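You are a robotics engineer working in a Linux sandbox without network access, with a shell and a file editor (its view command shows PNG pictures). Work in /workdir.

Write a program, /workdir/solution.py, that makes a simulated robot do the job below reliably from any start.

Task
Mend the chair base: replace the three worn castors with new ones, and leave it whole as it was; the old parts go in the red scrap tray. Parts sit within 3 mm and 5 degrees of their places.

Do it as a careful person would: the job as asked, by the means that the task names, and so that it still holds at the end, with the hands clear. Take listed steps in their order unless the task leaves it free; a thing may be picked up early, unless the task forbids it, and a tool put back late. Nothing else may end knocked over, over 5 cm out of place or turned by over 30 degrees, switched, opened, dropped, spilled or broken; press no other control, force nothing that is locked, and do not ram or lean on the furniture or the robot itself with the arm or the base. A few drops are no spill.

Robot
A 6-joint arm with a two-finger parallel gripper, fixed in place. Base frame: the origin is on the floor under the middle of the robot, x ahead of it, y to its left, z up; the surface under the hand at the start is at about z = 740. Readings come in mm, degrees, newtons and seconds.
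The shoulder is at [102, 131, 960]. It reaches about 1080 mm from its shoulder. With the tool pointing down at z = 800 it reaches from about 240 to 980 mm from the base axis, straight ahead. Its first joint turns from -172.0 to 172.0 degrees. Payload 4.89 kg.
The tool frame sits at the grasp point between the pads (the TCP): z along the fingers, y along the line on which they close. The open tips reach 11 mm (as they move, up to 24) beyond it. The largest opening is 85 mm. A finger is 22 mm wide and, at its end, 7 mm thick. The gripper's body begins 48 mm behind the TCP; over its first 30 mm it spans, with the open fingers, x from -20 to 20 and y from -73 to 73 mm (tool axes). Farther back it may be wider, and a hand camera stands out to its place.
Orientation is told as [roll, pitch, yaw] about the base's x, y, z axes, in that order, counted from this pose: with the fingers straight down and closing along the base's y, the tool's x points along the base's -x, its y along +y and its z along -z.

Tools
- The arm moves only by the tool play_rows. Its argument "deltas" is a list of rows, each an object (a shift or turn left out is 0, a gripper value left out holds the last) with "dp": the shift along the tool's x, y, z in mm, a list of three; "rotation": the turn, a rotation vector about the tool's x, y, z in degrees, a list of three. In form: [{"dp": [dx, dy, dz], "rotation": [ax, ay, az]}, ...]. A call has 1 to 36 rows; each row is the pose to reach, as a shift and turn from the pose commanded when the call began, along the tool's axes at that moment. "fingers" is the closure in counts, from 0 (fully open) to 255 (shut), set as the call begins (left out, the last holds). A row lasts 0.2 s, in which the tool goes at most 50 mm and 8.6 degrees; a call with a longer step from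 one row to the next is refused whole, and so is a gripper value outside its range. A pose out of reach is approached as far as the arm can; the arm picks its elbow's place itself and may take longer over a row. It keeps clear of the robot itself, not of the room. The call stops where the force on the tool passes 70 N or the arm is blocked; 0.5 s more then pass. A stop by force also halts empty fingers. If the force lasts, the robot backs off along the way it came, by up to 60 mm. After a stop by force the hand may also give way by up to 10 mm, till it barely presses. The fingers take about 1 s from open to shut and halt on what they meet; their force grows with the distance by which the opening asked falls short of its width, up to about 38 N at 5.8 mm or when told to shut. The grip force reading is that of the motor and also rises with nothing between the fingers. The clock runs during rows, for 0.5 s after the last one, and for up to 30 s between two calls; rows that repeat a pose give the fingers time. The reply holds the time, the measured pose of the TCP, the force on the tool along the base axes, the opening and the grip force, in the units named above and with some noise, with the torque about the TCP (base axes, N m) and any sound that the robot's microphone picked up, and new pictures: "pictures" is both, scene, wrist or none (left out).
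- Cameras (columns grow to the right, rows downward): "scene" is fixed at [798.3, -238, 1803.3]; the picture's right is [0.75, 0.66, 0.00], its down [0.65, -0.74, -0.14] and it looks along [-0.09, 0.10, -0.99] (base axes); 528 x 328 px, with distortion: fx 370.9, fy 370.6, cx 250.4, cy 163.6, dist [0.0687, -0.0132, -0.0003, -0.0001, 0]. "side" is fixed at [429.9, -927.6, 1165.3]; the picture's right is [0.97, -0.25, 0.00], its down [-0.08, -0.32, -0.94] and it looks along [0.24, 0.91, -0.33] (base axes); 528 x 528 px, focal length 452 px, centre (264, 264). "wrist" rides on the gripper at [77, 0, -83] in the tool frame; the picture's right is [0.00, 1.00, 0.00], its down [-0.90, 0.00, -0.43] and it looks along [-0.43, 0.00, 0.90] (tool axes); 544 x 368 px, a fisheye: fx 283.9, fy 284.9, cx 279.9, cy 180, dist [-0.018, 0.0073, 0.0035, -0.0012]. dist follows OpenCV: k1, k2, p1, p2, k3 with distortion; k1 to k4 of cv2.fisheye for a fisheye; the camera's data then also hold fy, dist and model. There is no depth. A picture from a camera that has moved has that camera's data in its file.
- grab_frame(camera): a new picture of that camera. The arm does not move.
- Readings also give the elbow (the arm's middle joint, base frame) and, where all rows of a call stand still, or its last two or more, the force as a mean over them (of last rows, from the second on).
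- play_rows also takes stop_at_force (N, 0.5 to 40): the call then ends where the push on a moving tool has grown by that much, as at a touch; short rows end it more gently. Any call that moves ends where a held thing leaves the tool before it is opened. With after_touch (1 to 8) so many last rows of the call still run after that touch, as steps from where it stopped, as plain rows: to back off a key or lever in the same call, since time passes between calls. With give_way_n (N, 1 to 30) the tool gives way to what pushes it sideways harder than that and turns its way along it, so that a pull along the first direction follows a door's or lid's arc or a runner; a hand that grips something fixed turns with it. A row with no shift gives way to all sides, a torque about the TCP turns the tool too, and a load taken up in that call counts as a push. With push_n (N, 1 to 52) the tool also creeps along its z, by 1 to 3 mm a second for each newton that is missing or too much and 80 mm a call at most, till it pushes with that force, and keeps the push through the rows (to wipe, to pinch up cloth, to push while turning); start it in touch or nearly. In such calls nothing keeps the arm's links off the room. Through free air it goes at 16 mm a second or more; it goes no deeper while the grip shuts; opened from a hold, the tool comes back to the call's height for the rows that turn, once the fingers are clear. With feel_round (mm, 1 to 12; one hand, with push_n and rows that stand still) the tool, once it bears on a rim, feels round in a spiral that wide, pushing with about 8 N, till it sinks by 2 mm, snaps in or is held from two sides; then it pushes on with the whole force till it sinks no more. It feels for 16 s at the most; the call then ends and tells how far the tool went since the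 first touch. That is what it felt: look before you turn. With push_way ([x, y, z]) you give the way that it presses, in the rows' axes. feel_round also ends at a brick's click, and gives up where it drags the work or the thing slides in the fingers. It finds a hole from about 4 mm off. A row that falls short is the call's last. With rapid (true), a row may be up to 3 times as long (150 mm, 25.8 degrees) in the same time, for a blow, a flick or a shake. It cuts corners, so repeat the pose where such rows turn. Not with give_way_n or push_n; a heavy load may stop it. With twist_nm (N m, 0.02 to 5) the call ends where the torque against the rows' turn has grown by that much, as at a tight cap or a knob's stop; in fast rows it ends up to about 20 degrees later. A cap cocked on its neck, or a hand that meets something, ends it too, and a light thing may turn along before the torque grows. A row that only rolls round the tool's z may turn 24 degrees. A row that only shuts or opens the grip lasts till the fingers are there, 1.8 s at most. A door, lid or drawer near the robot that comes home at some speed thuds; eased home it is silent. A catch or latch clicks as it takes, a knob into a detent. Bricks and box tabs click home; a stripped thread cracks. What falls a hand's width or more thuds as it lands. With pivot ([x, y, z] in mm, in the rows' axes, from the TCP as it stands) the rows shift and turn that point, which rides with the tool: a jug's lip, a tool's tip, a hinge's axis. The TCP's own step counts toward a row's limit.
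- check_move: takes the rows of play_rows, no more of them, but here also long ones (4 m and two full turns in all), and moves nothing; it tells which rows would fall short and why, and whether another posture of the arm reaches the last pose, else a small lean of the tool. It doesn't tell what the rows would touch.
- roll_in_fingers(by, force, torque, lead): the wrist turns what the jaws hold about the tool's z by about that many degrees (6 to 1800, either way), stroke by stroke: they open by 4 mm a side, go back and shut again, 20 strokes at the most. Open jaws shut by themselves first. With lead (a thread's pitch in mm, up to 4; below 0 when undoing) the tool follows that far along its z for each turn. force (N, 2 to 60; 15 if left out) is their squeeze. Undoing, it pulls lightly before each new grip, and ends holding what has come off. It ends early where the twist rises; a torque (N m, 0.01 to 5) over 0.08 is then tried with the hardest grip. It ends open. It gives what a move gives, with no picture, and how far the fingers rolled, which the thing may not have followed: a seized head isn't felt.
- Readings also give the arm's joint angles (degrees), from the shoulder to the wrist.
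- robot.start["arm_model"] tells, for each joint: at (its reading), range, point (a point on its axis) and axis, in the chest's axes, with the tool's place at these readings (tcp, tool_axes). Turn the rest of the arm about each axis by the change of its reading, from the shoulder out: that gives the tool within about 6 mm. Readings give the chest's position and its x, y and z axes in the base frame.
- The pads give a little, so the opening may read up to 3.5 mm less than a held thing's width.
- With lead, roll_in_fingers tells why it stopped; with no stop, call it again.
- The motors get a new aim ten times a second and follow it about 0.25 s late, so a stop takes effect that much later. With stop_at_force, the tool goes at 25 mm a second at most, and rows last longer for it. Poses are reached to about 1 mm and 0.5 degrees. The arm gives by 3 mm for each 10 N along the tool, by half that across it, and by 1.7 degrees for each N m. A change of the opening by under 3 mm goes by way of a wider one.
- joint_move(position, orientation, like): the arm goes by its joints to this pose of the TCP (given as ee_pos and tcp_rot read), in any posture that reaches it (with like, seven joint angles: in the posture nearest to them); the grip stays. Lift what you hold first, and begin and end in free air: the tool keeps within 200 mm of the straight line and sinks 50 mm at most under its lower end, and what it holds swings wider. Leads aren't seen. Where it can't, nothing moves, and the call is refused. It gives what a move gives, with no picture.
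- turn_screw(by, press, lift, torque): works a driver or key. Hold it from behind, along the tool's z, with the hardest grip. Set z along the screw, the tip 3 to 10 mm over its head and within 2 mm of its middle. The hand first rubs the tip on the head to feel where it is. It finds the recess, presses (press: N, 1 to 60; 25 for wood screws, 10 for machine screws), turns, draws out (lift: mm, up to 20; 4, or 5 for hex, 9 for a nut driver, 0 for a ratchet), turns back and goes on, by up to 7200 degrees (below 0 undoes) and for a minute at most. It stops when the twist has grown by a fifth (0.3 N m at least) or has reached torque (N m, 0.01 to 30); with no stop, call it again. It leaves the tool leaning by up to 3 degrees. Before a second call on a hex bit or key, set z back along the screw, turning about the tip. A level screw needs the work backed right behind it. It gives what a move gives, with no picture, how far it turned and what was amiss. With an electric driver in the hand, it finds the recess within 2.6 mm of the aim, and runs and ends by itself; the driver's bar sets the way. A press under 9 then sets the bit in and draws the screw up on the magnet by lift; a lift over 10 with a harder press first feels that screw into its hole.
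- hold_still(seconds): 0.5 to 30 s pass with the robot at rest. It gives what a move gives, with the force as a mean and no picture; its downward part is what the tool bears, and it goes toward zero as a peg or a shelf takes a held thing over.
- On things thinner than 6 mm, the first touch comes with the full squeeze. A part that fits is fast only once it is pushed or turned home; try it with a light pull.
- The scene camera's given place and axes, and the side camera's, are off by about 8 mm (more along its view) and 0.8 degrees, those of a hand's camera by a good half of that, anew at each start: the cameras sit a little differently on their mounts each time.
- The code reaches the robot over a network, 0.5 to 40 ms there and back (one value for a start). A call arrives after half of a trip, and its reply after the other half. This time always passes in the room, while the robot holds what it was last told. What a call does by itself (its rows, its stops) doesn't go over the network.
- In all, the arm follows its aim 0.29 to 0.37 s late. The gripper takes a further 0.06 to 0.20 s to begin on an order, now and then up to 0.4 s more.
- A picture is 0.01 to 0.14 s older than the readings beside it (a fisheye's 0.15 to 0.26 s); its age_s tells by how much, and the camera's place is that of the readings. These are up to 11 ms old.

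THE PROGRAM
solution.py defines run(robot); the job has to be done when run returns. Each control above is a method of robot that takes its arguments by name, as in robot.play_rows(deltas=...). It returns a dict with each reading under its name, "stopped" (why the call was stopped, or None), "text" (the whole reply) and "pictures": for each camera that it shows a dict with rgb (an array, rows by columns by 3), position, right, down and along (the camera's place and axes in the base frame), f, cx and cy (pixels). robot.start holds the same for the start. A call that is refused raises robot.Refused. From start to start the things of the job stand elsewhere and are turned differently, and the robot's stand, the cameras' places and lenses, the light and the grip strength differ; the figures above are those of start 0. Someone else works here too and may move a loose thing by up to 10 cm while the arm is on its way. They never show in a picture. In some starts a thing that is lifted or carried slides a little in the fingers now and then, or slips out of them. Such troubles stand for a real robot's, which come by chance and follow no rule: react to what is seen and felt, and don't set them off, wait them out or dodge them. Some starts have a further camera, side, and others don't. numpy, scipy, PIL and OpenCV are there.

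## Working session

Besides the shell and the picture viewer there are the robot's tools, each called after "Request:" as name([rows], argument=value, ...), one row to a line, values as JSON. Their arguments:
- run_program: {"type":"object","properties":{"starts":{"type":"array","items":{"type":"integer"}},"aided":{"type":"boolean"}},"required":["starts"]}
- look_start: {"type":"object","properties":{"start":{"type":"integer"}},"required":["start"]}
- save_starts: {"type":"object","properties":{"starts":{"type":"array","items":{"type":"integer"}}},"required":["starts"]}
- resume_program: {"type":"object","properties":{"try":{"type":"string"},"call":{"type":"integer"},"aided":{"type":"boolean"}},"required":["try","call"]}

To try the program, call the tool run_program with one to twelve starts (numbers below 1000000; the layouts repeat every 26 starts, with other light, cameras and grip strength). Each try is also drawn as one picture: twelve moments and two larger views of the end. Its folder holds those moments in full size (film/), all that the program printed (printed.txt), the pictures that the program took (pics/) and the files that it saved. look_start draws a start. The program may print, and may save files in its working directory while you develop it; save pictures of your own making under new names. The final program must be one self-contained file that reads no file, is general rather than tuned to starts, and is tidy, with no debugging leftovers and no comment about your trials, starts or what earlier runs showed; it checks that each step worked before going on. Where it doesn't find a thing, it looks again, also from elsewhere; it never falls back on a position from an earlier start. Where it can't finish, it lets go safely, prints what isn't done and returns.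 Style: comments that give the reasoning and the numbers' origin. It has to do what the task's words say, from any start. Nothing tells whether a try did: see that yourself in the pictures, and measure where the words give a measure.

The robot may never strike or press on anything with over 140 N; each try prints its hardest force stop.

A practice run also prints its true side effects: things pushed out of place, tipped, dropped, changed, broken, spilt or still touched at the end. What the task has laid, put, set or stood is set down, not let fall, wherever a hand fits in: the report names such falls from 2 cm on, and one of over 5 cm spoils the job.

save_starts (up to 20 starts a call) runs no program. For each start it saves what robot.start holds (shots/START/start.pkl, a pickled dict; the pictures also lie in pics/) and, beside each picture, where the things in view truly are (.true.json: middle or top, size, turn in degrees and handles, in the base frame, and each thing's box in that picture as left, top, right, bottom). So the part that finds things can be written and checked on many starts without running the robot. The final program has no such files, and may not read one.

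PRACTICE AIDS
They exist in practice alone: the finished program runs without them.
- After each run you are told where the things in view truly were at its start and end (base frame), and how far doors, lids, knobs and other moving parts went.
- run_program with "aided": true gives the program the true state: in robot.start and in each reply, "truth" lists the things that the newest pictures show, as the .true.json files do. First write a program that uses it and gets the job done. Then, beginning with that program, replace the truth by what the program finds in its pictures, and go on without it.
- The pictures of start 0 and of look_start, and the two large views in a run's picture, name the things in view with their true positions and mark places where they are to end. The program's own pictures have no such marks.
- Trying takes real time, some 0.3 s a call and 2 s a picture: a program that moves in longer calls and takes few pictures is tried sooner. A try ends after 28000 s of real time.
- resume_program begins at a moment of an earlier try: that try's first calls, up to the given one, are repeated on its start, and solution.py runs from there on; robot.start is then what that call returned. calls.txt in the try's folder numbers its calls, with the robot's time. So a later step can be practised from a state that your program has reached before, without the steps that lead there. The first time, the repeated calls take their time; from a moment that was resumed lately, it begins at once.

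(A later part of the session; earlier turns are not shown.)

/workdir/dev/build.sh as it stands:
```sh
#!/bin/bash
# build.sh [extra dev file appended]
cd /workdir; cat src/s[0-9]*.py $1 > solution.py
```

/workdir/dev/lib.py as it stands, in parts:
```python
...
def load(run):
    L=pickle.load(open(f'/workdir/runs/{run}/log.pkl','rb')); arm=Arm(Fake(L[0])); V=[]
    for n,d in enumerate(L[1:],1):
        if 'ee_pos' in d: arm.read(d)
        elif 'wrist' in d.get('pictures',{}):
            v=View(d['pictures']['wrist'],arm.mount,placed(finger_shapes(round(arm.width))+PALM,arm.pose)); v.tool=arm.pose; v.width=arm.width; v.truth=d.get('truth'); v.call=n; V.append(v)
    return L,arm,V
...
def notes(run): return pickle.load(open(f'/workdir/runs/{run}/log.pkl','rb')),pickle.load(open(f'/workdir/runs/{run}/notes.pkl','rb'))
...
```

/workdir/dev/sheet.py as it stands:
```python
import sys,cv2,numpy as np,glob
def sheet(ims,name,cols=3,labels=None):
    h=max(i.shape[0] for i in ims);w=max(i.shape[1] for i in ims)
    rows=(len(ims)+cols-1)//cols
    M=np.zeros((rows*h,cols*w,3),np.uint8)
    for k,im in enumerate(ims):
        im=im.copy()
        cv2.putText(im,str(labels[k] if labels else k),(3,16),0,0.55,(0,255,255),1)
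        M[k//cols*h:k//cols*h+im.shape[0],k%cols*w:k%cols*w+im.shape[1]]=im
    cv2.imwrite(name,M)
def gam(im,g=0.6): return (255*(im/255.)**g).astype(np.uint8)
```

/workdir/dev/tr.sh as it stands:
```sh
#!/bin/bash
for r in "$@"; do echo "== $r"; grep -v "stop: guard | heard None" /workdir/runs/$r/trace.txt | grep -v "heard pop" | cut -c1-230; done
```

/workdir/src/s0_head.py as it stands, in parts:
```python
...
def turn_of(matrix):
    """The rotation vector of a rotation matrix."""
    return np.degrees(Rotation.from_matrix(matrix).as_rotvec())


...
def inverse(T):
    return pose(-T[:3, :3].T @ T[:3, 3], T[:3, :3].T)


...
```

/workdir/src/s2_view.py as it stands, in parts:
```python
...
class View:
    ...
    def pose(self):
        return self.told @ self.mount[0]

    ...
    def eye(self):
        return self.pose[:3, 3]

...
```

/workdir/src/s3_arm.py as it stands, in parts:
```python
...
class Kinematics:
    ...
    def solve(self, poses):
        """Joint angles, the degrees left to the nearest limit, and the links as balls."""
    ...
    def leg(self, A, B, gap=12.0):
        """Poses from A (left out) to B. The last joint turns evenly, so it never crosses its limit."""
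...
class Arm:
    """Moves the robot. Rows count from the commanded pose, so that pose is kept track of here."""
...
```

```bash
cd /workdir; dev/build.sh; cp -r src src_bak5; ls runs | tail -30; dev/tr.sh 018_start64 | grep -n -i -E "TROUBLE|plan|stop" | head -40
```

```text
016_start20
016_start21
016_start22
016_start23
016_start24
016_start25
017_start52
017_start53
017_start54
017_start55
017_start56
017_start57
017_start58
017_start59
017_start60
017_start61
017_start63
017_start76
018_start64
018_start65
018_start66
018_start67
018_start68
018_start69
018_start70
018_start71
018_start72
018_start73
018_start74
018_start82
7:[19 408s] plan [630.6 161.6 879.7] c0.6 r0.2 g0.1 w46/66 lean 30>12 out1 tilt>42
12:[42 533s] plan [464.4 -67.2 879.6] c0.6 r0.2 g0.0 w46/66 lean 30>12 out1 tilt>42
17:[66 620s] plan [ 630.6 -295.4  879.5] c0.3 r0.2 g0.0 w46/66 lean 30>12 out1 tilt>42
22:[90 697s] plan [ 723.8 -290.2  774.3] c0.3 r0.0 g0.0 w46/66 lean 2>40 out1 tilt>0
23:[90 702s] plan [ 525.9 -332.   797.6] c0.1 r0.1 g0.1 w46/66 lean 2>10 out1 tilt>0
24:[90 713s] plan [ 429.8 -305.1  763.4] c4.7 r1.0 g1.0 w54/74 lean 15>15 out1 tilt>90
26:[96 737s] plan [ 525.9 -332.   798.2] c0.1 r0.1 g0.1 w46/66 lean 2>10 out1 tilt>0
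38:[125 841s] plan [ 724.2 -290.4  774.9] c0.4 r0.0 g0.0 w46/66 lean 2>40 out1 tilt>0
39:[125 859s] plan [ 429.6 -306.1  762.3] c4.5 r0.8 g0.7 w60/80 lean 8>10 out1 tilt>90
40:[125 869s] plan [432.4 122.7 770.2] c1.6 r0.7 g0.1 w46/66 lean 17>70 out1 tilt>0
42:[129 904s] plan [ 724.3 -289.6  775.5] c0.4 r0.0 g0.0 w46/66 lean 2>40 out1 tilt>0
46:[146 975s]    stop: guard | heard snap at [630.7, 160.7, 879.8] F [0.6, 0.0, 0.1] w 45.9
49:[150 1006s] plan [ 429.6 -306.1  762.3] c4.5 r0.8 g0.7 w60/80 lean 8>10 out1 tilt>90
50:[150 1043s] plan [432.4 122.7 770.2] c2.0 r0.7 g0.1 w46/66 lean 17>70 out1 tilt>0
52:[155 1094s] plan [432.8 122.7 770.2] c2.1 r0.8 g0.1 w46/66 lean 17>70 out1 tilt>0
55:[166 1125s] deliver TROUBLE a move ended 34 mm short
62:[176 1191s] plan [ 745.8 -245.6 1028.2] c1.4 r0.1 g0.1 w46/None lean 17>70 out1 tilt>0
63:[177 1207s] deliver TROUBLE a move ended 51 mm short
70:[187 1256s] plan [ 745.6 -244.7 1029.7] c1.4 r0.1 g0.1 w46/None lean 18>70 out1 tilt>0
71:[188 1270s] deliver TROUBLE a move ended 51 mm short
78:[198 1324s] plan [ 744.5 -246.1 1030.5] c1.4 r0.1 g0.1 w46/None lean 18>70 out1 tilt>0
79:[199 1339s] deliver TROUBLE a move ended 51 mm short
86:[209 1392s] plan [ 746.4 -244.9 1030.9] c1.4 r0.1 g0.1 w46/None lean 17>70 out1 tilt>0
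87:[210 1407s] deliver TROUBLE a move ended 50 mm short
94:[220 1456s] plan [ 745.9 -244.7 1030.9] c1.4 r0.1 g0.1 w46/None lean 18>70 out1 tilt>0
95:[221 1470s] deliver TROUBLE a move ended 51 mm short
102:[231 1519s] plan [ 746.2 -244.8 1030.7] c1.4 r0.1 g0.1 w46/None lean 18>70 out1 tilt>0
103:[232 1537s] deliver TROUBLE a move ended 51 mm short
110:[242 1584s] plan [ 744.3 -245.8 1030.6] c1.4 r0.1 g0.1 w46/None lean 18>70 out1 tilt>0
111:[243 1600s] deliver TROUBLE a move ended 50 mm short
118:[253 1659s] plan [ 745.  -245.1 1030.2] c1.4 r0.1 g0.1 w46/None lean 18>70 out1 tilt>0
119:[254 1676s] deliver TROUBLE a move ended 50 mm short
126:[264 1729s] plan [ 746.3 -245.8 1030.9] c1.4 r0.1 g0.1 w46/None lean 18>70 out1 tilt>0
127:[265 1745s] deliver TROUBLE a move ended 51 mm short
134:[275 1794s] plan [ 747.3 -244.7 1029.8] c1.4 r0.1 g0.1 w46/None lean 17>70 out1 tilt>0
135:[276 1813s] deliver TROUBLE a move ended 51 mm short
142:[287 1878s] plan [ 745.5 -245.3 1028.4] c1.4 r0.1 g0.1 w46/None lean 18>70 out1 tilt>0
143:[288 1895s] deliver TROUBLE a move ended 51 mm short
150:[298 1961s] plan [ 745.5 -245.9 1029.7] c1.4 r0.1 g0.1 w46/None lean 18>70 out1 tilt>0
151:[299 1982s] deliver TROUBLE a move ended 51 mm short
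```

```bash
cd /workdir; export OMP_NUM_THREADS=1 OPENBLAS_NUM_THREADS=1; grep -l "check_move" -r dev runs/*/calls.txt | head; cat > dev/r1.py <<'E'
from lib import *
L,N=notes('018_start64')
for n in (163,164,165,166,177):
    d=L[n]; print(n,d['asked'][0],d.get('ee_pos'),d.get('joint angles')); print(d['text'][:700] if n in (166,177) else '')
print(L[0]['arm_model']); print(L[0].keys())
E
PYTHONPATH=dev python3 dev/r1.py
```

```text
  File "/workdir/dev/r1.py", line 1, in <module>
    from lib import *
  File "/workdir/dev/lib.py", line 3, in <module>
    for _f in sorted(_g.glob('/workdir/src/s[0-9]*.py')): exec(compile(open(_f).read(),_f,'exec'))
                                                          ~~~~^^^^^^^^^^^^^^^^^^^^^^^^^^^^^^^^^^^^
  File "/workdir/src/s0_head.py", line 6, in <module>
    import cv2
ModuleNotFoundError: No module named 'cv2'
```

```bash
cd /workdir; cat > dev/probe.py <<'E'


import pickle
def run(robot):
    arm = Arm(robot); K = arm.kinematics; rng = np.random.default_rng(int(abs(arm.pose[0, 3] * 10)))
    out = []
    while len(out) < 500:
        n = 200
        roll, lean, side = rng.uniform(0, (360, 1, 360), (n, 3)).T
        tools = np.tile(np.eye(4), (n, 1, 1))
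        tools[:, :3, :3] = Rotation.from_euler('zyz', np.c_[roll, 180 - 73 * lean ** 0.35, side], True).as_matrix()
        tools[:, :3, 3] = rng.uniform((280, -550, 765), (950, 550, 1100), (n, 3))
        q, spare, links = K.solve(tools)
        for T, qq, s in zip(tools, q, spare):
            if s < 3: continue
            if 40 < qq[4] < 135 and qq[2] < 135 and rng.random() < 0.85: continue
            path = K.leg(arm.aim, T, 15)
            if K.solve(path)[1].min() < 3: continue
            path = path[np.unique(np.linspace(0, len(path) - 1, 36).round().astype(int))]
            back = inverse(arm.aim)
            rows = [{'dp': (back @ P)[:3, 3].tolist(), 'rotation': turn_of((back @ P)[:3, :3]).tolist()} for P in path]
            try: d = robot.check_move(deltas=rows); text = d['text']
            except robot.Refused as e: d, text = {}, 'REFUSED ' + str(e)
            if len(out) < 2: print(d)
            out.append((path, K.solve(path)[0], text))
    pickle.dump(out, open('probe.pkl', 'wb'))
E
dev/build.sh dev/probe.py
```

```text
(no output)
```

Request:
run_program(starts=[0,64,3,9], aided=true)

```text
start 0: the program ran to its end; ended at 13 s after 510 calls; force stops 0; side effects: none; picture: runs/019_start0/film.png
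truly, at the start (base frame, mm): castor middle [929.0, -111.0, 762.0], turned -11.0 degrees; castor middle [691.0, -449.0, 762.0], turned 19.0 degrees; castor middle [949.0, -208.0, 862.0], turned -90.0 degrees; castor middle [949.0, 74.0, 862.0], turned -90.0 degrees; castor middle [843.0, -303.0, 762.0], turned -170.0 degrees; worn castor middle [515.0, -67.0, 862.0], turned -90.0 degrees; worn castor middle [681.0, -295.0, 862.0], turned -90.0 degrees; worn castor middle [681.0, 161.0, 862.0], turned -90.0 degrees; scrap tray top [741.0, 182.0, 744.0], turned -150.0 degrees; red scrap tray middle [741.0, 182.0, 765.0], turned -150.0 degrees; castor rack middle [550.0, -310.0, 754.0], turned 0.0 degrees
truly, at the end (base frame, mm): castor middle [929.0, -111.0, 762.0], turned -11.0 degrees; castor middle [691.0, -449.0, 762.0], turned 19.0 degrees; castor middle [949.0, -208.0, 862.0], turned -90.0 degrees; castor middle [949.0, 74.0, 862.0], turned -90.0 degrees; castor middle [843.0, -303.0, 762.0], turned -170.0 degrees; worn castor middle [515.0, -67.0, 862.0], turned -90.0 degrees; worn castor middle [681.0, -295.0, 862.0], turned -90.0 degrees; worn castor middle [681.0, 161.0, 862.0], turned -90.0 degrees; scrap tray top [741.0, 182.0, 744.0], turned -150.0 degrees; red scrap tray middle [741.0, 182.0, 765.0], turned -150.0 degrees; castor rack middle [550.0, -310.0, 754.0], turned 0.0 degrees
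: [59.0, 46.0, 83.0], 'yaw': -170.0, 'tilt': 42, 'foot_top_z': [711.0, 813.0]}, {'name': 'worn castor', 'centre': [515.0, -67.0, 862.0], 'size': [59.0, 46.0, 83.0], 'yaw': -90.0, 'tilt': 0, 'foot_top_z': [820.0, 904.0]}, {'name': 'worn castor', 'centre': [681.0, -295.0, 862.0], 'size': [59.0, 46.0, 83.0], 'yaw': -90.0, 'tilt': 0, 'foot_top_z': [820.0, 904.0]}, {'name': 'worn castor', 'centre': [681.0, 161.0, 862.0], 'size': [59.0, 46.0, 83.0], 'yaw': -90.0, 'tilt': 0, 'foot_top_z': [820.0, 904.0]}, {'name': 'scrap tray', 'top': [741.0, 182.0, 744.0], 'size': [274.0, 124.0], 'yaw': -150.0}, {'name': 'red scrap tray', 'centre': [741.0, 182.0, 765.0], 'size': [280.0, 130.0, 50.0], 'yaw': -150.0, 'tilt': 0, 'foot_top_z': [740.0, 790.0]}, {'name': 'castor rack', 'centre': [550.0, -310.0, 754.0], 'size': [90.0, 256.0, 28.0], 'yaw': 0.0, 'tilt': 0, 'foot_top_z': [740.0, 768.0]}], 'pictures': {}}
{'stopped': None, 'text': 'every row is in reach', 'every row is in reach': '', 'truth': [{'name': 'castor', 'centre': [929.0, -111.0, 762.0], 'size': [59.0, 46.0, 83.0], 'yaw': -11.0, 'tilt': 42, 'foot_top_z': [711.0, 813.0]}, {'name': 'castor', 'centre': [691.0, -449.0, 762.0], 'size': [59.0, 46.0, 83.0], 'yaw': 19.0, 'tilt': 42, 'foot_top_z': [711.0, 813.0]}, {'name': 'castor', 'centre': [949.0, -208.0, 862.0], 'size': [59.0, 46.0, 83.0], 'yaw': -90.0, 'tilt': 0, 'foot_top_z': [820.0, 904.0]}, {'name': 'castor', 'centre': [949.0, 74.0, 862.0], 'size': [59.0, 46.0, 83.0], 'yaw': -90.0, 'tilt': 0, 'foot_top_z': [820.0, 904.0]}, {'name': 'castor', 'centre': [843.0, -303.0, 762.0], 'size': [59.0, 46.0, 83.0], 'yaw': -170.0, 'tilt': 42, 'foot_top_z': [711.0, 813.0]}, {'name': 'worn castor', 'centre': [515.0, -67.0, 862.0], 'size': [59.0, 46.0, 83.0], 'yaw': -90.0, 'tilt': 0, 'foot_top_z':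 [820.0, 904.0]}, {'name': 'worn castor', 'centre': [681.0, -295.0, 862.0], 'size': [59.0, 46.0, 83.0], 'yaw': -90.0, 'tilt': 0, 'foot_top_z': [820.0, 904.0]}, {'name': 'worn castor', 'centre': [681.0, 161.0, 862.0], 'size': [59.0, 46.0, 83.0], 'yaw': -90.0, 'tilt': 0, 'foot_top_z': [820.0, 904.0]}, {'name': 'scrap tray', 'top': [741.0, 182.0, 744.0], 'size': [274.0, 124.0], 'yaw': -150.0}, {'name': 'red scrap tray', 'centre': [741.0, 182.0, 765.0], 'size': [280.0, 130.0, 50.0], 'yaw': -150.0, 'tilt': 0, 'foot_top_z': [740.0, 790.0]}, {'name': 'castor rack', 'centre': [550.0, -310.0, 754.0], 'size': [90.0, 256.0, 28.0], 'yaw': 0.0, 'tilt': 0, 'foot_top_z': [740.0, 768.0]}], 'pictures': {}}

start 64: the program ran to its end; ended at 23 s after 539 calls; force stops 0; side effects: none; picture: runs/019_start64/film.png
truly, at the start (base frame, mm): castor middle [434.0, -288.0, 763.0], turned 171.0 degrees; castor middle [736.0, -289.0, 762.0], turned 3.0 degrees; castor middle [899.0, -208.0, 862.0], turned -90.0 degrees; castor middle [899.0, 74.0, 862.0], turned -90.0 degrees; castor middle [524.0, -332.0, 781.0], turned -161.0 degrees; worn castor middle [465.0, -67.0, 862.0], turned -90.0 degrees; worn castor middle [631.0, -295.0, 862.0], turned -90.0 degrees; worn castor middle [631.0, 161.0, 862.0], turned -90.0 degrees; scrap tray top [553.0, 163.0, 744.0], turned -77.0 degrees; castor rack middle [548.0, -218.0, 754.0], turned 8.0 degrees
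truly, at the end (base frame, mm): castor middle [434.0, -288.0, 763.0], turned 171.0 degrees; castor middle [736.0, -289.0, 762.0], turned 3.0 degrees; castor middle [899.0, -208.0, 862.0], turned -90.0 degrees; castor middle [899.0, 74.0, 862.0], turned -90.0 degrees; castor middle [524.0, -332.0, 781.0], turned -161.0 degrees; worn castor middle [465.0, -67.0, 862.0], turned -90.0 degrees; worn castor middle [631.0, -295.0, 862.0], turned -90.0 degrees; worn castor middle [631.0, 161.0, 862.0], turned -90.0 degrees; scrap tray top [553.0, 163.0, 744.0], turned -77.0 degrees; castor rack middle [548.0, -218.0, 754.0], turned 8.0 degrees
9.0, -208.0, 862.0], 'size': [59.0, 46.0, 83.0], 'yaw': -90.0, 'tilt': 0, 'foot_top_z': [820.0, 904.0]}, {'name': 'castor', 'centre': [899.0, 74.0, 862.0], 'size': [59.0, 46.0, 83.0], 'yaw': -90.0, 'tilt': 0, 'foot_top_z': [820.0, 904.0]}, {'name': 'castor', 'centre': [524.0, -332.0, 781.0], 'size': [59.0, 46.0, 83.0], 'yaw': -161.0, 'tilt': 8, 'foot_top_z': [735.0, 826.0]}, {'name': 'worn castor', 'centre': [465.0, -67.0, 862.0], 'size': [59.0, 46.0, 83.0], 'yaw': -90.0, 'tilt': 0, 'foot_top_z': [820.0, 904.0]}, {'name': 'worn castor', 'centre': [631.0, -295.0, 862.0], 'size': [59.0, 46.0, 83.0], 'yaw': -90.0, 'tilt': 0, 'foot_top_z': [820.0, 904.0]}, {'name': 'worn castor', 'centre': [631.0, 161.0, 862.0], 'size': [59.0, 46.0, 83.0], 'yaw': -90.0, 'tilt': 0, 'foot_top_z': [820.0, 904.0]}, {'name': 'scrap tray', 'top': [553.0, 163.0, 744.0], 'size': [274.0, 124.0], 'yaw': -77.0}, {'name': 'castor rack', 'centre': [548.0, -218.0, 754.0], 'size': [90.0, 256.0, 28.0], 'yaw': 8.0, 'tilt': 0, 'foot_top_z': [740.0, 768.0]}], 'pictures': {}}
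{'stopped': None, 'text': 'every row is in reach', 'every row is in reach': '', 'truth': [{'name': 'castor', 'centre': [434.0, -288.0, 763.0], 'size': [59.0, 46.0, 83.0], 'yaw': 171.0, 'tilt': 90, 'foot_top_z': [740.0, 786.0]}, {'name': 'castor', 'centre': [736.0, -289.0, 762.0], 'size': [59.0, 46.0, 83.0], 'yaw': 3.0, 'tilt': 42, 'foot_top_z': [711.0, 813.0]}, {'name': 'castor', 'centre': [899.0, -208.0, 862.0], 'size': [59.0, 46.0, 83.0], 'yaw': -90.0, 'tilt': 0, 'foot_top_z': [820.0, 904.0]}, {'name': 'castor', 'centre': [899.0, 74.0, 862.0], 'size': [59.0, 46.0, 83.0], 'yaw': -90.0, 'tilt': 0, 'foot_top_z': [820.0, 904.0]}, {'name': 'castor', 'centre': [524.0, -332.0, 781.0], 'size': [59.0, 46.0, 83.0], 'yaw': -161.0, 'tilt': 8, 'foot_top_z': [735.0, 826.0]}, {'name': 'worn castor', 'centre': [465.0, -67.0, 862.0], 'size': [59.0, 46.0, 83.0], 'yaw': -90.0, 'tilt': 0, 'foot_top_z': [820.0, 904.0]}, {'name': 'worn castor', 'centre': [631.0, -295.0, 862.0], 'size': [59.0, 46.0, 83.0], 'yaw': -90.0, 'tilt': 0, 'foot_top_z': [820.0, 904.0]}, {'name': 'worn castor', 'centre': [631.0, 161.0, 862.0], 'size': [59.0, 46.0, 83.0], 'yaw': -90.0, 'tilt': 0, 'foot_top_z': [820.0, 904.0]}, {'name': 'scrap tray', 'top': [553.0, 163.0, 744.0], 'size': [274.0, 124.0], 'yaw': -77.0}, {'name': 'castor rack', 'centre': [548.0, -218.0, 754.0], 'size': [90.0, 256.0, 28.0], 'yaw': 8.0, 'tilt': 0, 'foot_top_z': [740.0, 768.0]}], 'pictures': {}}

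start 3: the program ran to its end; ended at 25 s after 564 calls; force stops 0; side effects: none; picture: runs/019_start3/film.png
truly, at the start (base frame, mm): castor middle [420.0, -198.0, 762.0], turned -143.0 degrees; castor middle [664.0, -456.0, 762.0], turned -180.0 degrees; castor middle [849.0, -258.0, 862.0], turned -90.0 degrees; castor middle [849.0, 24.0, 862.0], turned -90.0 degrees; castor middle [696.0, -265.0, 764.0], turned 37.0 degrees; worn castor middle [415.0, -117.0, 862.0], turned -90.0 degrees; worn castor middle [581.0, -345.0, 862.0], turned -90.0 degrees; worn castor middle [581.0, 111.0, 862.0], turned -90.0 degrees; scrap tray top [602.0, 168.0, 744.0], turned 132.0 degrees; castor rack middle [451.0, -357.0, 754.0], turned 1.0 degrees
truly, at the end (base frame, mm): castor middle [420.0, -198.0, 762.0], turned -143.0 degrees; castor middle [664.0, -456.0, 762.0], turned -180.0 degrees; castor middle [849.0, -258.0, 862.0], turned -90.0 degrees; castor middle [849.0, 24.0, 862.0], turned -90.0 degrees; castor middle [696.0, -265.0, 764.0], turned 37.0 degrees; worn castor middle [415.0, -117.0, 862.0], turned -90.0 degrees; worn castor middle [581.0, -345.0, 862.0], turned -90.0 degrees; worn castor middle [581.0, 111.0, 862.0], turned -90.0 degrees; scrap tray top [602.0, 168.0, 744.0], turned 132.0 degrees; castor rack middle [451.0, -357.0, 754.0], turned 1.0 degrees
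 -258.0, 862.0], 'size': [59.0, 46.0, 83.0], 'yaw': -90.0, 'tilt': 0, 'foot_top_z': [820.0, 904.0]}, {'name': 'castor', 'centre': [849.0, 24.0, 862.0], 'size': [59.0, 46.0, 83.0], 'yaw': -90.0, 'tilt': 0, 'foot_top_z': [820.0, 904.0]}, {'name': 'castor', 'centre': [696.0, -265.0, 764.0], 'size': [59.0, 46.0, 83.0], 'yaw': 37.0, 'tilt': 71, 'foot_top_z': [723.0, 805.0]}, {'name': 'worn castor', 'centre': [415.0, -117.0, 862.0], 'size': [59.0, 46.0, 83.0], 'yaw': -90.0, 'tilt': 0, 'foot_top_z': [820.0, 904.0]}, {'name': 'worn castor', 'centre': [581.0, -345.0, 862.0], 'size': [59.0, 46.0, 83.0], 'yaw': -90.0, 'tilt': 0, 'foot_top_z': [820.0, 904.0]}, {'name': 'worn castor', 'centre': [581.0, 111.0, 862.0], 'size': [59.0, 46.0, 83.0], 'yaw': -90.0, 'tilt': 0, 'foot_top_z': [820.0, 904.0]}, {'name': 'scrap tray', 'top': [602.0, 168.0, 744.0], 'size': [274.0, 124.0], 'yaw': 132.0}, {'name': 'castor rack', 'centre': [451.0, -357.0, 754.0], 'size': [90.0, 256.0, 28.0], 'yaw': 1.0, 'tilt': 0, 'foot_top_z': [740.0, 768.0]}], 'pictures': {}}
{'stopped': None, 'text': 'every row is in reach', 'every row is in reach': '', 'truth': [{'name': 'castor', 'centre': [420.0, -198.0, 762.0], 'size': [59.0, 46.0, 83.0], 'yaw': -143.0, 'tilt': 43, 'foot_top_z': [707.0, 817.0]}, {'name': 'castor', 'centre': [664.0, -456.0, 762.0], 'size': [59.0, 46.0, 83.0], 'yaw': -180.0, 'tilt': 42, 'foot_top_z': [711.0, 813.0]}, {'name': 'castor', 'centre': [849.0, -258.0, 862.0], 'size': [59.0, 46.0, 83.0], 'yaw': -90.0, 'tilt': 0, 'foot_top_z': [820.0, 904.0]}, {'name': 'castor', 'centre': [849.0, 24.0, 862.0], 'size': [59.0, 46.0, 83.0], 'yaw': -90.0, 'tilt': 0, 'foot_top_z': [820.0, 904.0]}, {'name': 'castor', 'centre': [696.0, -265.0, 764.0], 'size': [59.0, 46.0, 83.0], 'yaw': 37.0, 'tilt': 71, 'foot_top_z':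 [723.0, 805.0]}, {'name': 'worn castor', 'centre': [415.0, -117.0, 862.0], 'size': [59.0, 46.0, 83.0], 'yaw': -90.0, 'tilt': 0, 'foot_top_z': [820.0, 904.0]}, {'name': 'worn castor', 'centre': [581.0, -345.0, 862.0], 'size': [59.0, 46.0, 83.0], 'yaw': -90.0, 'tilt': 0, 'foot_top_z': [820.0, 904.0]}, {'name': 'worn castor', 'centre': [581.0, 111.0, 862.0], 'size': [59.0, 46.0, 83.0], 'yaw': -90.0, 'tilt': 0, 'foot_top_z': [820.0, 904.0]}, {'name': 'scrap tray', 'top': [602.0, 168.0, 744.0], 'size': [274.0, 124.0], 'yaw': 132.0}, {'name': 'castor rack', 'centre': [451.0, -357.0, 754.0], 'size': [90.0, 256.0, 28.0], 'yaw': 1.0, 'tilt': 0, 'foot_top_z': [740.0, 768.0]}], 'pictures': {}}

start 9: the program ran to its end; ended at 13 s after 512 calls; force stops 0; side effects: none; picture: runs/019_start9/film.png
truly, at the start (base frame, mm): castor middle [327.0, -303.0, 763.0], turned -136.0 degrees; castor middle [561.0, -389.0, 773.0], turned -171.0 degrees; castor middle [799.0, -308.0, 862.0], turned -90.0 degrees; castor middle [799.0, -26.0, 862.0], turned -90.0 degrees; castor middle [582.0, -451.0, 763.0], turned -24.0 degrees; worn castor middle [365.0, -167.0, 862.0], turned -90.0 degrees; worn castor middle [531.0, -395.0, 862.0], turned -90.0 degrees; worn castor middle [531.0, 61.0, 862.0], turned -90.0 degrees; scrap tray top [584.0, 125.0, 744.0], turned -35.0 degrees; castor rack middle [458.0, -423.0, 754.0], turned 21.0 degrees
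truly, at the end (base frame, mm): castor middle [327.0, -303.0, 763.0], turned -136.0 degrees; castor middle [561.0, -389.0, 773.0], turned -171.0 degrees; castor middle [799.0, -308.0, 862.0], turned -90.0 degrees; castor middle [799.0, -26.0, 862.0], turned -90.0 degrees; castor middle [582.0, -451.0, 763.0], turned -24.0 degrees; worn castor middle [365.0, -167.0, 862.0], turned -90.0 degrees; worn castor middle [531.0, -395.0, 862.0], turned -90.0 degrees; worn castor middle [531.0, 61.0, 862.0], turned -90.0 degrees; scrap tray top [584.0, 125.0, 744.0], turned -35.0 degrees; castor rack middle [458.0, -423.0, 754.0], turned 21.0 degrees
.0, 862.0], 'size': [59.0, 46.0, 83.0], 'yaw': -90.0, 'tilt': 0, 'foot_top_z': [820.0, 904.0]}, {'name': 'castor', 'centre': [799.0, -26.0, 862.0], 'size': [59.0, 46.0, 83.0], 'yaw': -90.0, 'tilt': 0, 'foot_top_z': [820.0, 904.0]}, {'name': 'castor', 'centre': [582.0, -451.0, 763.0], 'size': [59.0, 46.0, 83.0], 'yaw': -24.0, 'tilt': 90, 'foot_top_z': [740.0, 786.0]}, {'name': 'worn castor', 'centre': [365.0, -167.0, 862.0], 'size': [59.0, 46.0, 83.0], 'yaw': -90.0, 'tilt': 0, 'foot_top_z': [820.0, 904.0]}, {'name': 'worn castor', 'centre': [531.0, -395.0, 862.0], 'size': [59.0, 46.0, 83.0], 'yaw': -90.0, 'tilt': 0, 'foot_top_z': [820.0, 904.0]}, {'name': 'worn castor', 'centre': [531.0, 61.0, 862.0], 'size': [59.0, 46.0, 83.0], 'yaw': -90.0, 'tilt': 0, 'foot_top_z': [820.0, 904.0]}, {'name': 'scrap tray', 'top': [584.0, 125.0, 744.0], 'size': [274.0, 124.0], 'yaw': -35.0}, {'name': 'castor rack', 'centre': [458.0, -423.0, 754.0], 'size': [90.0, 256.0, 28.0], 'yaw': 21.0, 'tilt': 0, 'foot_top_z': [740.0, 768.0]}], 'pictures': {}}
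{'stopped': None, 'text': 'every row is in reach', 'every row is in reach': '', 'truth': [{'name': 'castor', 'centre': [327.0, -303.0, 763.0], 'size': [59.0, 46.0, 83.0], 'yaw': -136.0, 'tilt': 90, 'foot_top_z': [740.0, 786.0]}, {'name': 'castor', 'centre': [561.0, -389.0, 773.0], 'size': [59.0, 46.0, 83.0], 'yaw': -171.0, 'tilt': 117, 'foot_top_z': [727.0, 818.0]}, {'name': 'castor', 'centre': [799.0, -308.0, 862.0], 'size': [59.0, 46.0, 83.0], 'yaw': -90.0, 'tilt': 0, 'foot_top_z': [820.0, 904.0]}, {'name': 'castor', 'centre': [799.0, -26.0, 862.0], 'size': [59.0, 46.0, 83.0], 'yaw': -90.0, 'tilt': 0, 'foot_top_z': [820.0, 904.0]}, {'name': 'castor', 'centre': [582.0, -451.0, 763.0], 'size': [59.0, 46.0, 83.0], 'yaw': -24.0, 'tilt': 90, 'foot_top_z': [740.0, 786.0]}, {'name': 'worn castor', 'centre': [365.0, -167.0, 862.0], 'size': [59.0, 46.0, 83.0], 'yaw': -90.0, 'tilt': 0, 'foot_top_z': [820.0, 904.0]}, {'name': 'worn castor', 'centre': [531.0, -395.0, 862.0], 'size': [59.0, 46.0, 83.0], 'yaw': -90.0, 'tilt': 0, 'foot_top_z': [820.0, 904.0]}, {'name': 'worn castor', 'centre': [531.0, 61.0, 862.0], 'size': [59.0, 46.0, 83.0], 'yaw': -90.0, 'tilt': 0, 'foot_top_z': [820.0, 904.0]}, {'name': 'scrap tray', 'top': [584.0, 125.0, 744.0], 'size': [274.0, 124.0], 'yaw': -35.0}, {'name': 'castor rack', 'centre': [458.0, -423.0, 754.0], 'size': [90.0, 256.0, 28.0], 'yaw': 21.0, 'tilt': 0, 'foot_top_z': [740.0, 768.0]}], 'pictures': {}}
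```

```bash
cd /workdir; export OMP_NUM_THREADS=1 OPENBLAS_NUM_THREADS=1; dev/build.sh; cat > dev/r2.py <<'E'
from lib import *
import re,collections
bad=[];good=[]
for f in sorted(__import__('glob').glob('/workdir/runs/019_*/probe.pkl')):
    for path,q,text in pickle.load(open(f,'rb')):
        if 'every row' in text: good.append(q); continue
        m=re.search(r'rows? (\d+)',text)
        k=int(m.group(1))-1
        bad.append((q[k],path[k],text)); good.append(q[:k])
good=np.concatenate(good); print(len(good),len(bad))
print(collections.Counter(re.sub(r'[\d.]+','N',b[2])[:110] for b in bad).most_common(8))
bad.sort(key=lambda b:b[0][4])
for q,T,t in bad[::max(1,len(bad)//60)]: print(q.round(0),T[:3,3].round(),re.sub(r'.*?\(','',t)[:60])
print('good max',good.max(0),good.min(0))
pickle.dump((good,bad),open('/tmp/gb.pkl','wb'))
E
python3 dev/r2.py
```

```text
65630 297
[('would fall short: row N, N, N (row N: joint N at its end (N is at the shoulder); short by N mm and N degrees; ', 29), ('would fall short: row N (row N: joint N at its end (N is at the shoulder); short by N mm and N degrees; anothe', 25), ('would fall short: row N, N (row N: joint N at its end (N is at the shoulder); short by N mm and N degrees; ano', 21), ('would fall short: row N, N, N, N, N, N (row N: joint N at its end (N is at the shoulder); short by N mm and N ', 18), ("would fall short: row N, N, N, N, N, N, N (row N: the arm would meet the robot's body; short by N mm and N deg", 17), ("would fall short: row N, N, N, N, N, N (row N: the arm would meet the robot's body; short by N mm and N degree", 17), ('would fall short: row N, N, N, N (row N: joint N at its end (N is at the shoulder); short by N mm and N degree', 17), ("would fall short: row N, N, N (row N: the arm would meet the robot's body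; short by N mm and N degrees; no cle", 16)]
[-107.  -12.  137.  138.   19.  -18.] [ 304. -440. 1098.] row 26: the arm would meet the robot's body; short by 4.0 mm
[-58.  36.  86. 125.  25. 126.] [ 725. -397. 1004.] 1 is at the shoulder); short by 1.0 mm and 34.0 degrees; ano
[-52.  50.  76. 106.  26. 115.] [ 762. -338.  860.] 1 is at the shoulder); short by 2.0 mm and 36.0 degrees; ano
[  21.    7.  138.  145.   27. -165.] [289. 460. 948.] 1 is at the shoulder); short by 3.0 mm and 10.0 degrees; ano
[-65.  38.  84. 140.  30. 132.] [ 678. -513. 1002.] 1 is at the shoulder); short by 1.0 mm and 37.0 degrees; ano
[-45.  27. 123. 126.  31. 129.] [604. -57. 843.] 1 is at the shoulder); short by 2.0 mm and 32.0 degrees; ano
[-36.  43.  97. 109.  31. 127.] [718. -60. 809.] 1 is at the shoulder); short by 1.0 mm and 33.0 degrees; ano
[  6.   8. 117.  76.  33. 158.] [368. 371. 991.] 1 is at the shoulder); short by 2.0 mm and 19.0 degrees; ano
[-43.  58.  47.  60.  34. 114.] [ 808. -242.  916.] 1 is at the shoulder); short by 8.0 mm and 323.0 degrees; an
[-64.  36.  86.  71.  36.  90.] [ 589. -336.  932.] 1 is at the shoulder); short by 2.0 mm and 57.0 degrees; ano
[-49.  43.  85. 103.  38. 119.] [ 714. -256.  853.] 1 is at the shoulder); short by 2.0 mm and 43.0 degrees; ano
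[  -6.  -23.  155.  189.   40. -159.] [ 405.  284. 1089.] 1 is at the shoulder); short by 1.0 mm and 15.0 degrees; ano
[-110.   12.  153.  119.   41.  -65.] [ 309. -241.  813.] row 25: the arm would meet the robot's body; short by 8.0 mm
[-44.  59.  58. 125.  42. 143.] [ 883. -352.  856.] 1 is at the shoulder); short by 8.0 mm and 294.0 degrees; an
[-82.  -8. 123. 118.  45. 100.] [ 418. -357. 1046.] 1 is at the shoulder); short by 2.0 mm and 65.0 degrees; ano
[-78.   8. 110. 119.  46. 104.] [ 460. -439. 1026.] 1 is at the shoulder); short by 2.0 mm and 64.0 degrees; ano
[-81.  -2. 136. 151.  48. 106.] [ 419. -360.  965.] 1 is at the shoulder); short by 3.0 mm and 63.0 degrees; ano
[  16.   37.  140.  204.   52. -162.] [421. 398. 788.] 1 is at the shoulder); short by 2.0 mm and 18.0 degrees; ano
[-39.  49. 144. 250.  54. 161.] [583. -63. 829.] 1 is at the shoulder); short by 1.0 mm and 20.0 degrees; ano
[-53.  23. 104.  70.  58. 115.] [ 487. -130.  921.] 1 is at the shoulder); short by 2.0 mm and 63.0 degrees; ano
[-35.  56. 126. 240.  59. 163.] [ 671. -110.  774.] 1 is at the shoulder); short by 1.0 mm and 21.0 degrees; ano
[-83.  10. 127.  82.  64.  88.] [ 325. -190.  888.] 1 is at the shoulder); short by 5.0 mm and 91.0 degrees; ano
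[-68. -13. 114.  58.  69. 110.] [ 345. -110. 1070.] 1 is at the shoulder); short by 3.0 mm and 76.0 degrees; ano
[-25.  53.  74. 162.  70. 168.] [ 935. -162.  846.] 1 is at the shoulder); short by 1.0 mm and 16.0 degrees; ano
[-31.  11. 113.  64.  76. 148.] [370.  38. 954.] 1 is at the shoulder); short by 2.0 mm and 45.0 degrees; ano
[-65.   3. 127. 188.  88. 123.] [ 433. -470. 1096.] 1 is at the shoulder); short by 4.0 mm and 56.0 degrees; ano
[-62.   2. 139. 159. 102. 117.] [ 338. -339.  887.] 1 is at the shoulder); short by 6.0 mm and 61.0 degrees; ano
[-48.   3. 137. 167. 104. 128.] [ 428. -300.  920.] 1 is at the shoulder); short by 3.0 mm and 49.0 degrees; ano
[-59.  34.  62.  48. 114. 137.] [ 359. -441. 1048.] 1 is at the shoulder); short by 2.0 mm and 58.0 degrees; ano
[  39.   17.  151.  198.  119. -159.] [358. 261. 848.] 1 is at the shoulder); short by 3.0 mm and 20.0 degrees; ano
[  25.   40.   70.   72.  120. -145.] [587. 264. 924.] 1 is at the shoulder); short by 3.0 mm and 37.0 degrees; ano
[  33.   -2.  119.   87.  129. -139.] [346. 162. 998.] 1 is at the shoulder); short by 3.0 mm and 38.0 degrees; ano
[  50.    5.  132.  149.  133. -141.] [363. 314. 943.] 1 is at the shoulder); short by 4.0 mm and 33.0 degrees; ano
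[-37. -14. 127. 121. 134. 143.] [ 347. -256. 1061.] 1 is at the shoulder); short by 2.0 mm and 34.0 degrees; ano
[  37.    5.  124.   91.  136. -131.] [336. 157. 939.] 1 is at the shoulder); short by 4.0 mm and 41.0 degrees; ano
[  24.   24.   77.   52.  137. -137.] [ 534.  165. 1097.] 1 is at the shoulder); short by 4.0 mm and 36.0 degrees; ano
[  43.   48.   76.  124.  140. -140.] [638. 463. 860.] 1 is at the shoulder); short by 4.0 mm and 32.0 degrees; ano
[  19.   15.  132.  162.  141. -171.] [509.  94. 917.] 1 is at the shoulder); short by 3.0 mm and 9.0 degrees; anot
[  22.   29.  111.  125.  142. -157.] [558. 137. 859.] 1 is at the shoulder); short by 2.0 mm and 19.0 degrees; ano
[  44.   40.   89.   90.  144. -124.] [511. 350. 865.] 1 is at the shoulder); short by 4.0 mm and 39.0 degrees; ano
[  26.   23.   80.   70.  145. -141.] [ 585.  188. 1092.] 1 is at the shoulder); short by 4.0 mm and 28.0 degrees; ano
[-29.  41. 135. 214. 146. 132.] [ 441. -287.  848.] 1 is at the shoulder); short by 2.0 mm and 30.0 degrees; ano
[  34.   58.  103.  204.  146. -171.] [639. 310. 786.] row 36: the arm would meet the robot's body; short by 9.0 mm
[ -11.   49.   82.  130.  146. -138.] [ 746. -202.  847.] row 27: the arm would meet the robot's body; short by 6.0 mm
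[  44.   15.  127.  147.  146. -140.] [440. 273. 941.] 1 is at the shoulder); short by 5.0 mm and 28.0 degrees; ano
[ 22.  67.  46. 126. 147.  59.] [896. 272. 858.] row 35: the arm would meet the robot's body; short by 9.0 mm
[   8.   20.  104.  139.  147. -141.] [ 664.   17. 1035.] row 29: the arm would meet the robot's body; short by 5.0 mm
[-29.  50.  66. 156. 147.  71.] [ 758. -468. 1027.] row 33: the arm would meet the robot's body; short by 8.0 mm
[  30.   37.   81.  125.  147. -108.] [716. 303. 999.] row 28: the arm would meet the robot's body; short by 8.0 mm
[-54.  46.  89. 102. 147.  66.] [ 354. -522.  810.] row 30: the arm would meet the robot's body; short by 4.0 mm
[ 25.  21. 107. 123. 147.  65.] [586. 170. 977.] row 29: the arm would meet the robot's body; short by 16.0 m
[-47.  14. 127. 163. 147. 121.] [ 344. -407.  986.] 1 is at the shoulder); short by 2.0 mm and 40.0 degrees; ano
[ -32.   49.   69.  123.  147. -110.] [ 680. -473.  930.] row 22: the arm would meet the robot's body; short by 6.0 mm
[ -15.   30.  114.  165.  147. -110.] [ 604. -213.  927.] row 25: the arm would meet the robot's body; short by 5.0 mm
[ -16.   39.  105.  160.  148. -119.] [ 646. -242.  881.] row 26: the arm would meet the robot's body; short by 6.0 mm
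[-19.  57.  61. 108. 148.  59.] [ 776. -322.  869.] row 24: the arm would meet the robot's body; short by 6.0 mm
[ 30.  39.  77. 129. 148.  38.] [ 742.  315. 1012.] row 31: the arm would meet the robot's body; short by 13.0 m
[ 48.  17. 102. 113. 148.  54.] [ 480.  362. 1035.] row 26: the arm would meet the robot's body; short by 11.0 m
[  30.   63.   58.   94.  148. -110.] [737. 315. 786.] row 35: the arm would meet the robot's body; short by 9.0 mm
[ -35.   60.   76.  177.  148. -129.] [ 676. -514.  851.] row 34: the arm would meet the robot's body; short by 15.0 m
[ 48.  41.  95. 136. 148.  35.] [553. 434. 877.] row 32: the arm would meet the robot's body; short by 11.0 m
[  3.  57.  73. 160. 148.  40.] [868. -30. 874.] row 26: the arm would meet the robot's body; short by 7.0 mm
[-28.  55.  66. 103. 149.  35.] [ 680. -413.  849.] row 30: the arm would meet the robot's body; short by 8.0 mm
[  14.   54.   89.  185.  149. -116.] [795. 103. 867.] row 35: the arm would meet the robot's body; short by 6.0 mm
[ -20.   34.  125.  184.  149. -108.] [ 528. -244.  874.] row 23: the arm would meet the robot's body; short by 7.0 mm
[  25.    2.  127.  117.  149. -104.] [445. 101. 993.] row 32: the arm would meet the robot's body; short by 6.0 mm
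[ 35.  34.  91. 159. 150.  39.] [ 682.  345. 1044.] row 33: the arm would meet the robot's body; short by 18.0 m
[ -23.   48.   61.   79.  150. -123.] [ 689. -346.  965.] row 33: the arm would meet the robot's body; short by 8.0 mm
[ 37.  42.  88.  97. 151. -99.] [588. 300. 864.] row 33: the arm would meet the robot's body; short by 7.0 mm
[ -5.  69.  69. 177. 151. -98.] [ 861. -151.  794.] row 34: the arm would meet the robot's body; short by 15.0 m
[ -3.  32. 112. 150. 152. -90.] [ 620. -113.  897.] row 25: the arm would meet the robot's body; short by 4.0 mm
[ 12.  56.  49. 125. 154. -88.] [ 921.   95. 1030.] row 34: the arm would meet the robot's body; short by 20.0 m
[ 41.  26.  92. 107. 156. -83.] [ 579.  335. 1043.] row 33: the arm would meet the robot's body; short by 12.0 m
[ 19.  51.  95. 160. 157.  31.] [723. 135. 837.] row 36: the arm would meet the robot's body; short by 6.0 mm
[-18.  57.  94. 161. 161. 155.] [ 656. -291.  783.] row 35: the arm would meet the robot's body; short by 1.0 mm
good max [ 69.05  88.08 155.12 267.45 162.21 171.79] [-106.61  -37.46   17.47   16.87   17.17 -171.98]
```

```bash
cd /workdir; export OMP_NUM_THREADS=1 OPENBLAS_NUM_THREADS=1; cat > dev/r3.py <<'E'
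from lib import *
import glob
good,bad=pickle.load(open('/tmp/gb.pkl','rb'))
B=np.array([b[0] for b in bad if 'body' in b[2].split(';')[0]])
print(len(B)); print(B[B[:,4]<144].round())
for lo in range(-180,180,20):
    g=good[(good[:,5]>=lo)&(good[:,5]<lo+20)]; b=B[(B[:,5]>=lo)&(B[:,5]<lo+20)&(B[:,4]>140)]
    print(lo,'good max q5 %.0f min %.0f'%(g[:,4].max(),g[:,4].min()),'bad',np.sort(b[:,4]).round()[:5])
for r in sorted(glob.glob('/workdir/runs/01[678]_*')):
    L=pickle.load(open(r+'/log.pkl','rb'))
    q=np.array([d['joint angles'] for d in L if 'joint angles' in d])
    wraps=0
    for d in L[1:]:
        if d['asked'][0]=='play_rows':
            v=np.array([x['rotation'] for x in d['asked'][1]['deltas']]); wraps+= len(v)>1 and np.linalg.norm(np.diff(v,axis=0),axis=1).max()>100
    print(r[-11:],q.min(0).round(),q.max(0).round(),'reach',sum('out of reach' in d['text'] for d in L),'wraps',wraps)
E
python3 dev/r3.py
```

```text
133
[[-107.  -12.  137.  138.   19.  -18.]
 [-107.   21.  147.  157.   23. -154.]
 [-107.    5.  147.  187.   26.  -37.]
 [-110.   12.  153.  119.   41.  -65.]
 [ -66.   52.  143.  249.   41.  -74.]
 [ -33.   11.  141.   90.   58.  132.]
 [ -29.    6.  146.  112.   62.  146.]
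 [ -86.   14.  146.  112.   67.   85.]
 [  -7.    4.  154.  197.  131.  163.]
 [  34.   60.  146.  258.  133.  -19.]
 [  49.  -10.  133.  126.  136. -138.]
 [ -16.   22.  150.  213.  137.  149.]]
-180 good max q5 155 min 20 bad [146.]
-160 good max q5 149 min 21 bad [146. 147. 147. 147. 148.]
-140 good max q5 150 min 17 bad [146. 147. 147. 147. 147.]
-120 good max q5 149 min 18 bad [146. 146. 147. 147. 147.]
-100 good max q5 156 min 19 bad [151. 151. 152. 154. 154.]
-80 good max q5 159 min 18 bad [158.]
-60 good max q5 160 min 17 bad []
-40 good max q5 162 min 20 bad []
-20 good max q5 161 min 17 bad []
0 good max q5 162 min 18 bad []
20 good max q5 157 min 17 bad [147. 148. 148. 148. 148.]
40 good max q5 147 min 23 bad [146. 146. 146. 146. 146.]
60 good max q5 150 min 19 bad [146. 146. 147. 147. 147.]
80 good max q5 154 min 17 bad [150.]
100 good max q5 161 min 20 bad []
120 good max q5 162 min 19 bad [156.]
140 good max q5 160 min 18 bad [161.]
160 good max q5 162 min 27 bad [157.]
016_start10 [ -53.   -1.    0.   22.   60.   54. -166.] [ 15.  71.   0. 138. 226. 128. 162.] reach 0 wraps 3
016_start15 [ -68.  -32.    0.   44.   72.   46. -165.] [ 32.  61.   0. 152. 198. 138. 108.] reach 0 wraps 4
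016_start16 [ -66.  -37.    0.   28.   67.   35. -169.] [ 22.  68.   0. 142. 189. 139. 158.] reach 0 wraps 7
016_start17 [ -77.  -16.    0.   26.   56.   39. -170.] [ 24.  64.   0. 155. 187. 133. 158.] reach 0 wraps 2
016_start18 [ -54.  -28.    0.   26.   46.   36. -169.] [ 32.  68.   0. 143. 176. 137. 166.] reach 0 wraps 1
016_start19 [ -68.  -26.    0.   44.   53.   41. -171.] [ 30.  58.   0. 154. 198. 141. 160.] reach 0 wraps 1
016_start20 [ -19.  -14.    0.   20.   43.   36. -170.] [ 74.  76.   0. 152. 178. 134. 157.] reach 0 wraps 2
016_start21 [-101.  -10.    0.   43.   68.   46. -171.] [-33.  61.   0. 143. 166. 141. 150.] reach 0 wraps 4
016_start22 [ -68.  -31.    0.   34.   66.   48. -171.] [  5.  60.   0. 150. 188. 122. 153.] reach 0 wraps 5
016_start23 [ -62.  -16.    0.   22.   48.   35. -168.] [ 34.  69.   0. 144. 175. 136. 159.] reach 0 wraps 4
016_start24 [ -51.   -2.    0.   22.   44.   36. -167.] [ 20.  73.   0. 148. 236. 129. 167.] reach 0 wraps 12
016_start25 [ -51.  -18.    0.   33.   60.   43. -163.] [ 26.  66.   0. 139. 202. 143. 163.] reach 0 wraps 5
017_start52 [ -61.   -1.    0.   19.   63.   46. -169.] [ 22.  72.   0. 124. 174. 131. 164.] reach 0 wraps 7
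017_start53 [ -84.  -27.    0.   38.   63.   31. -168.] [ 16.  58.   0. 139. 184. 133. 151.] reach 0 wraps 4
017_start54 [ -57.   -9.    0.   24.   62.   41. -166.] [ 11.  70.   0. 125. 175. 148. 162.] reach 0 wraps 5
017_start55 [ -58.  -16.    0.   38.   63.   55. -168.] [ 18.  65.   0. 141. 180. 140. 159.] reach 0 wraps 2
017_start56 [ -70.  -11.    0.   38.   57.   52. -169.] [ 10.  55.   0. 125. 173. 123. 152.] reach 0 wraps 9
017_start57 [ -72.  -17.    0.   27.   54.   38. -164.] [ 31.  72.   0. 135. 196. 149. 163.] reach 0 wraps 6
017_start58 [ -53.  -27.    0.   40.   54.   51. -168.] [ 27.  67.   0. 150. 195. 136. 167.] reach 0 wraps 1
017_start59 [ -25.  -14.    0.   17.   60.   42. -166.] [ 58.  73.   0. 152. 224. 142. 169.] reach 0 wraps 0
017_start60 [ -60.   -6.    0.   26.   64.   52. -170.] [ 16.  66.   0. 143. 197. 146. 157.] reach 0 wraps 3
017_start61 [ -69.  -32.    0.   18.   48.   47. -168.] [ 18.  70.   0. 142. 176. 133. 161.] reach 0 wraps 7
017_start63 [ -67.  -25.    0.   21.   42.   43. -170.] [ 17.  73.   0. 148. 195. 136. 154.] reach 0 wraps 9
017_start76 [ -50.   -5.    0.   33.   44.   50. -169.] [ 16.  68.   0. 141. 212. 138. 164.] reach 0 wraps 6
018_start64 [ -51.   -9.    0.   41.   57.   50. -148.] [ 26.  58.   0. 147. 178. 153. 164.] reach 14 wraps 16
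018_start65 [ -65.   -6.    0.   19.   46.   45. -162.] [ 19.  69.   0. 140. 199. 147. 157.] reach 0 wraps 5
018_start66 [ -84.  -25.    0.   36.   65.   48. -167.] [ 13.  62.   0. 154. 173. 135. 148.] reach 0 wraps 9
018_start67 [ -69.  -22.    0.   43.   62.   47. -171.] [ 33.  62.   0. 154. 193. 137. 161.] reach 0 wraps 10
018_start68 [ -66.  -33.    0.   36.   67.   46. -168.] [ 22.  62.   0. 142. 190. 139. 156.] reach 0 wraps 11
018_start69 [ -68.  -16.    0.   25.   58.   52. -169.] [ 25.  67.   0. 138. 189. 153. 159.] reach 0 wraps 15
018_start70 [ -54.  -28.    0.   18.   32.   40. -168.] [ 32.  69.   0. 143. 153. 140. 166.] reach 0 wraps 4
018_start71 [ -75.  -27.    0.   28.   53.   30. -170.] [ 30.  69.   0. 154. 181. 141. 169.] reach 0 wraps 3
018_start72 [ -26.  -15.    0.   40.   66.   37. -168.] [ 76.  62.   0. 151. 213. 126. 152.] reach 0 wraps 9
018_start73 [-104.  -16.    0.   27.   47.   48. -168.] [-24.  67.   0. 148. 179. 141. 149.] reach 0 wraps 10
018_start74 [ -63.  -31.    0.   62.   68.   71. -160.] [ -0.  31.   0. 151. 181. 118. 153.] reach 0 wraps 1
018_start82 [ -70.   -9.    0.   45.   66.   43. -167.] [ 16.  55.   0. 132. 192. 149. 151.] reach 0 wraps 7
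```

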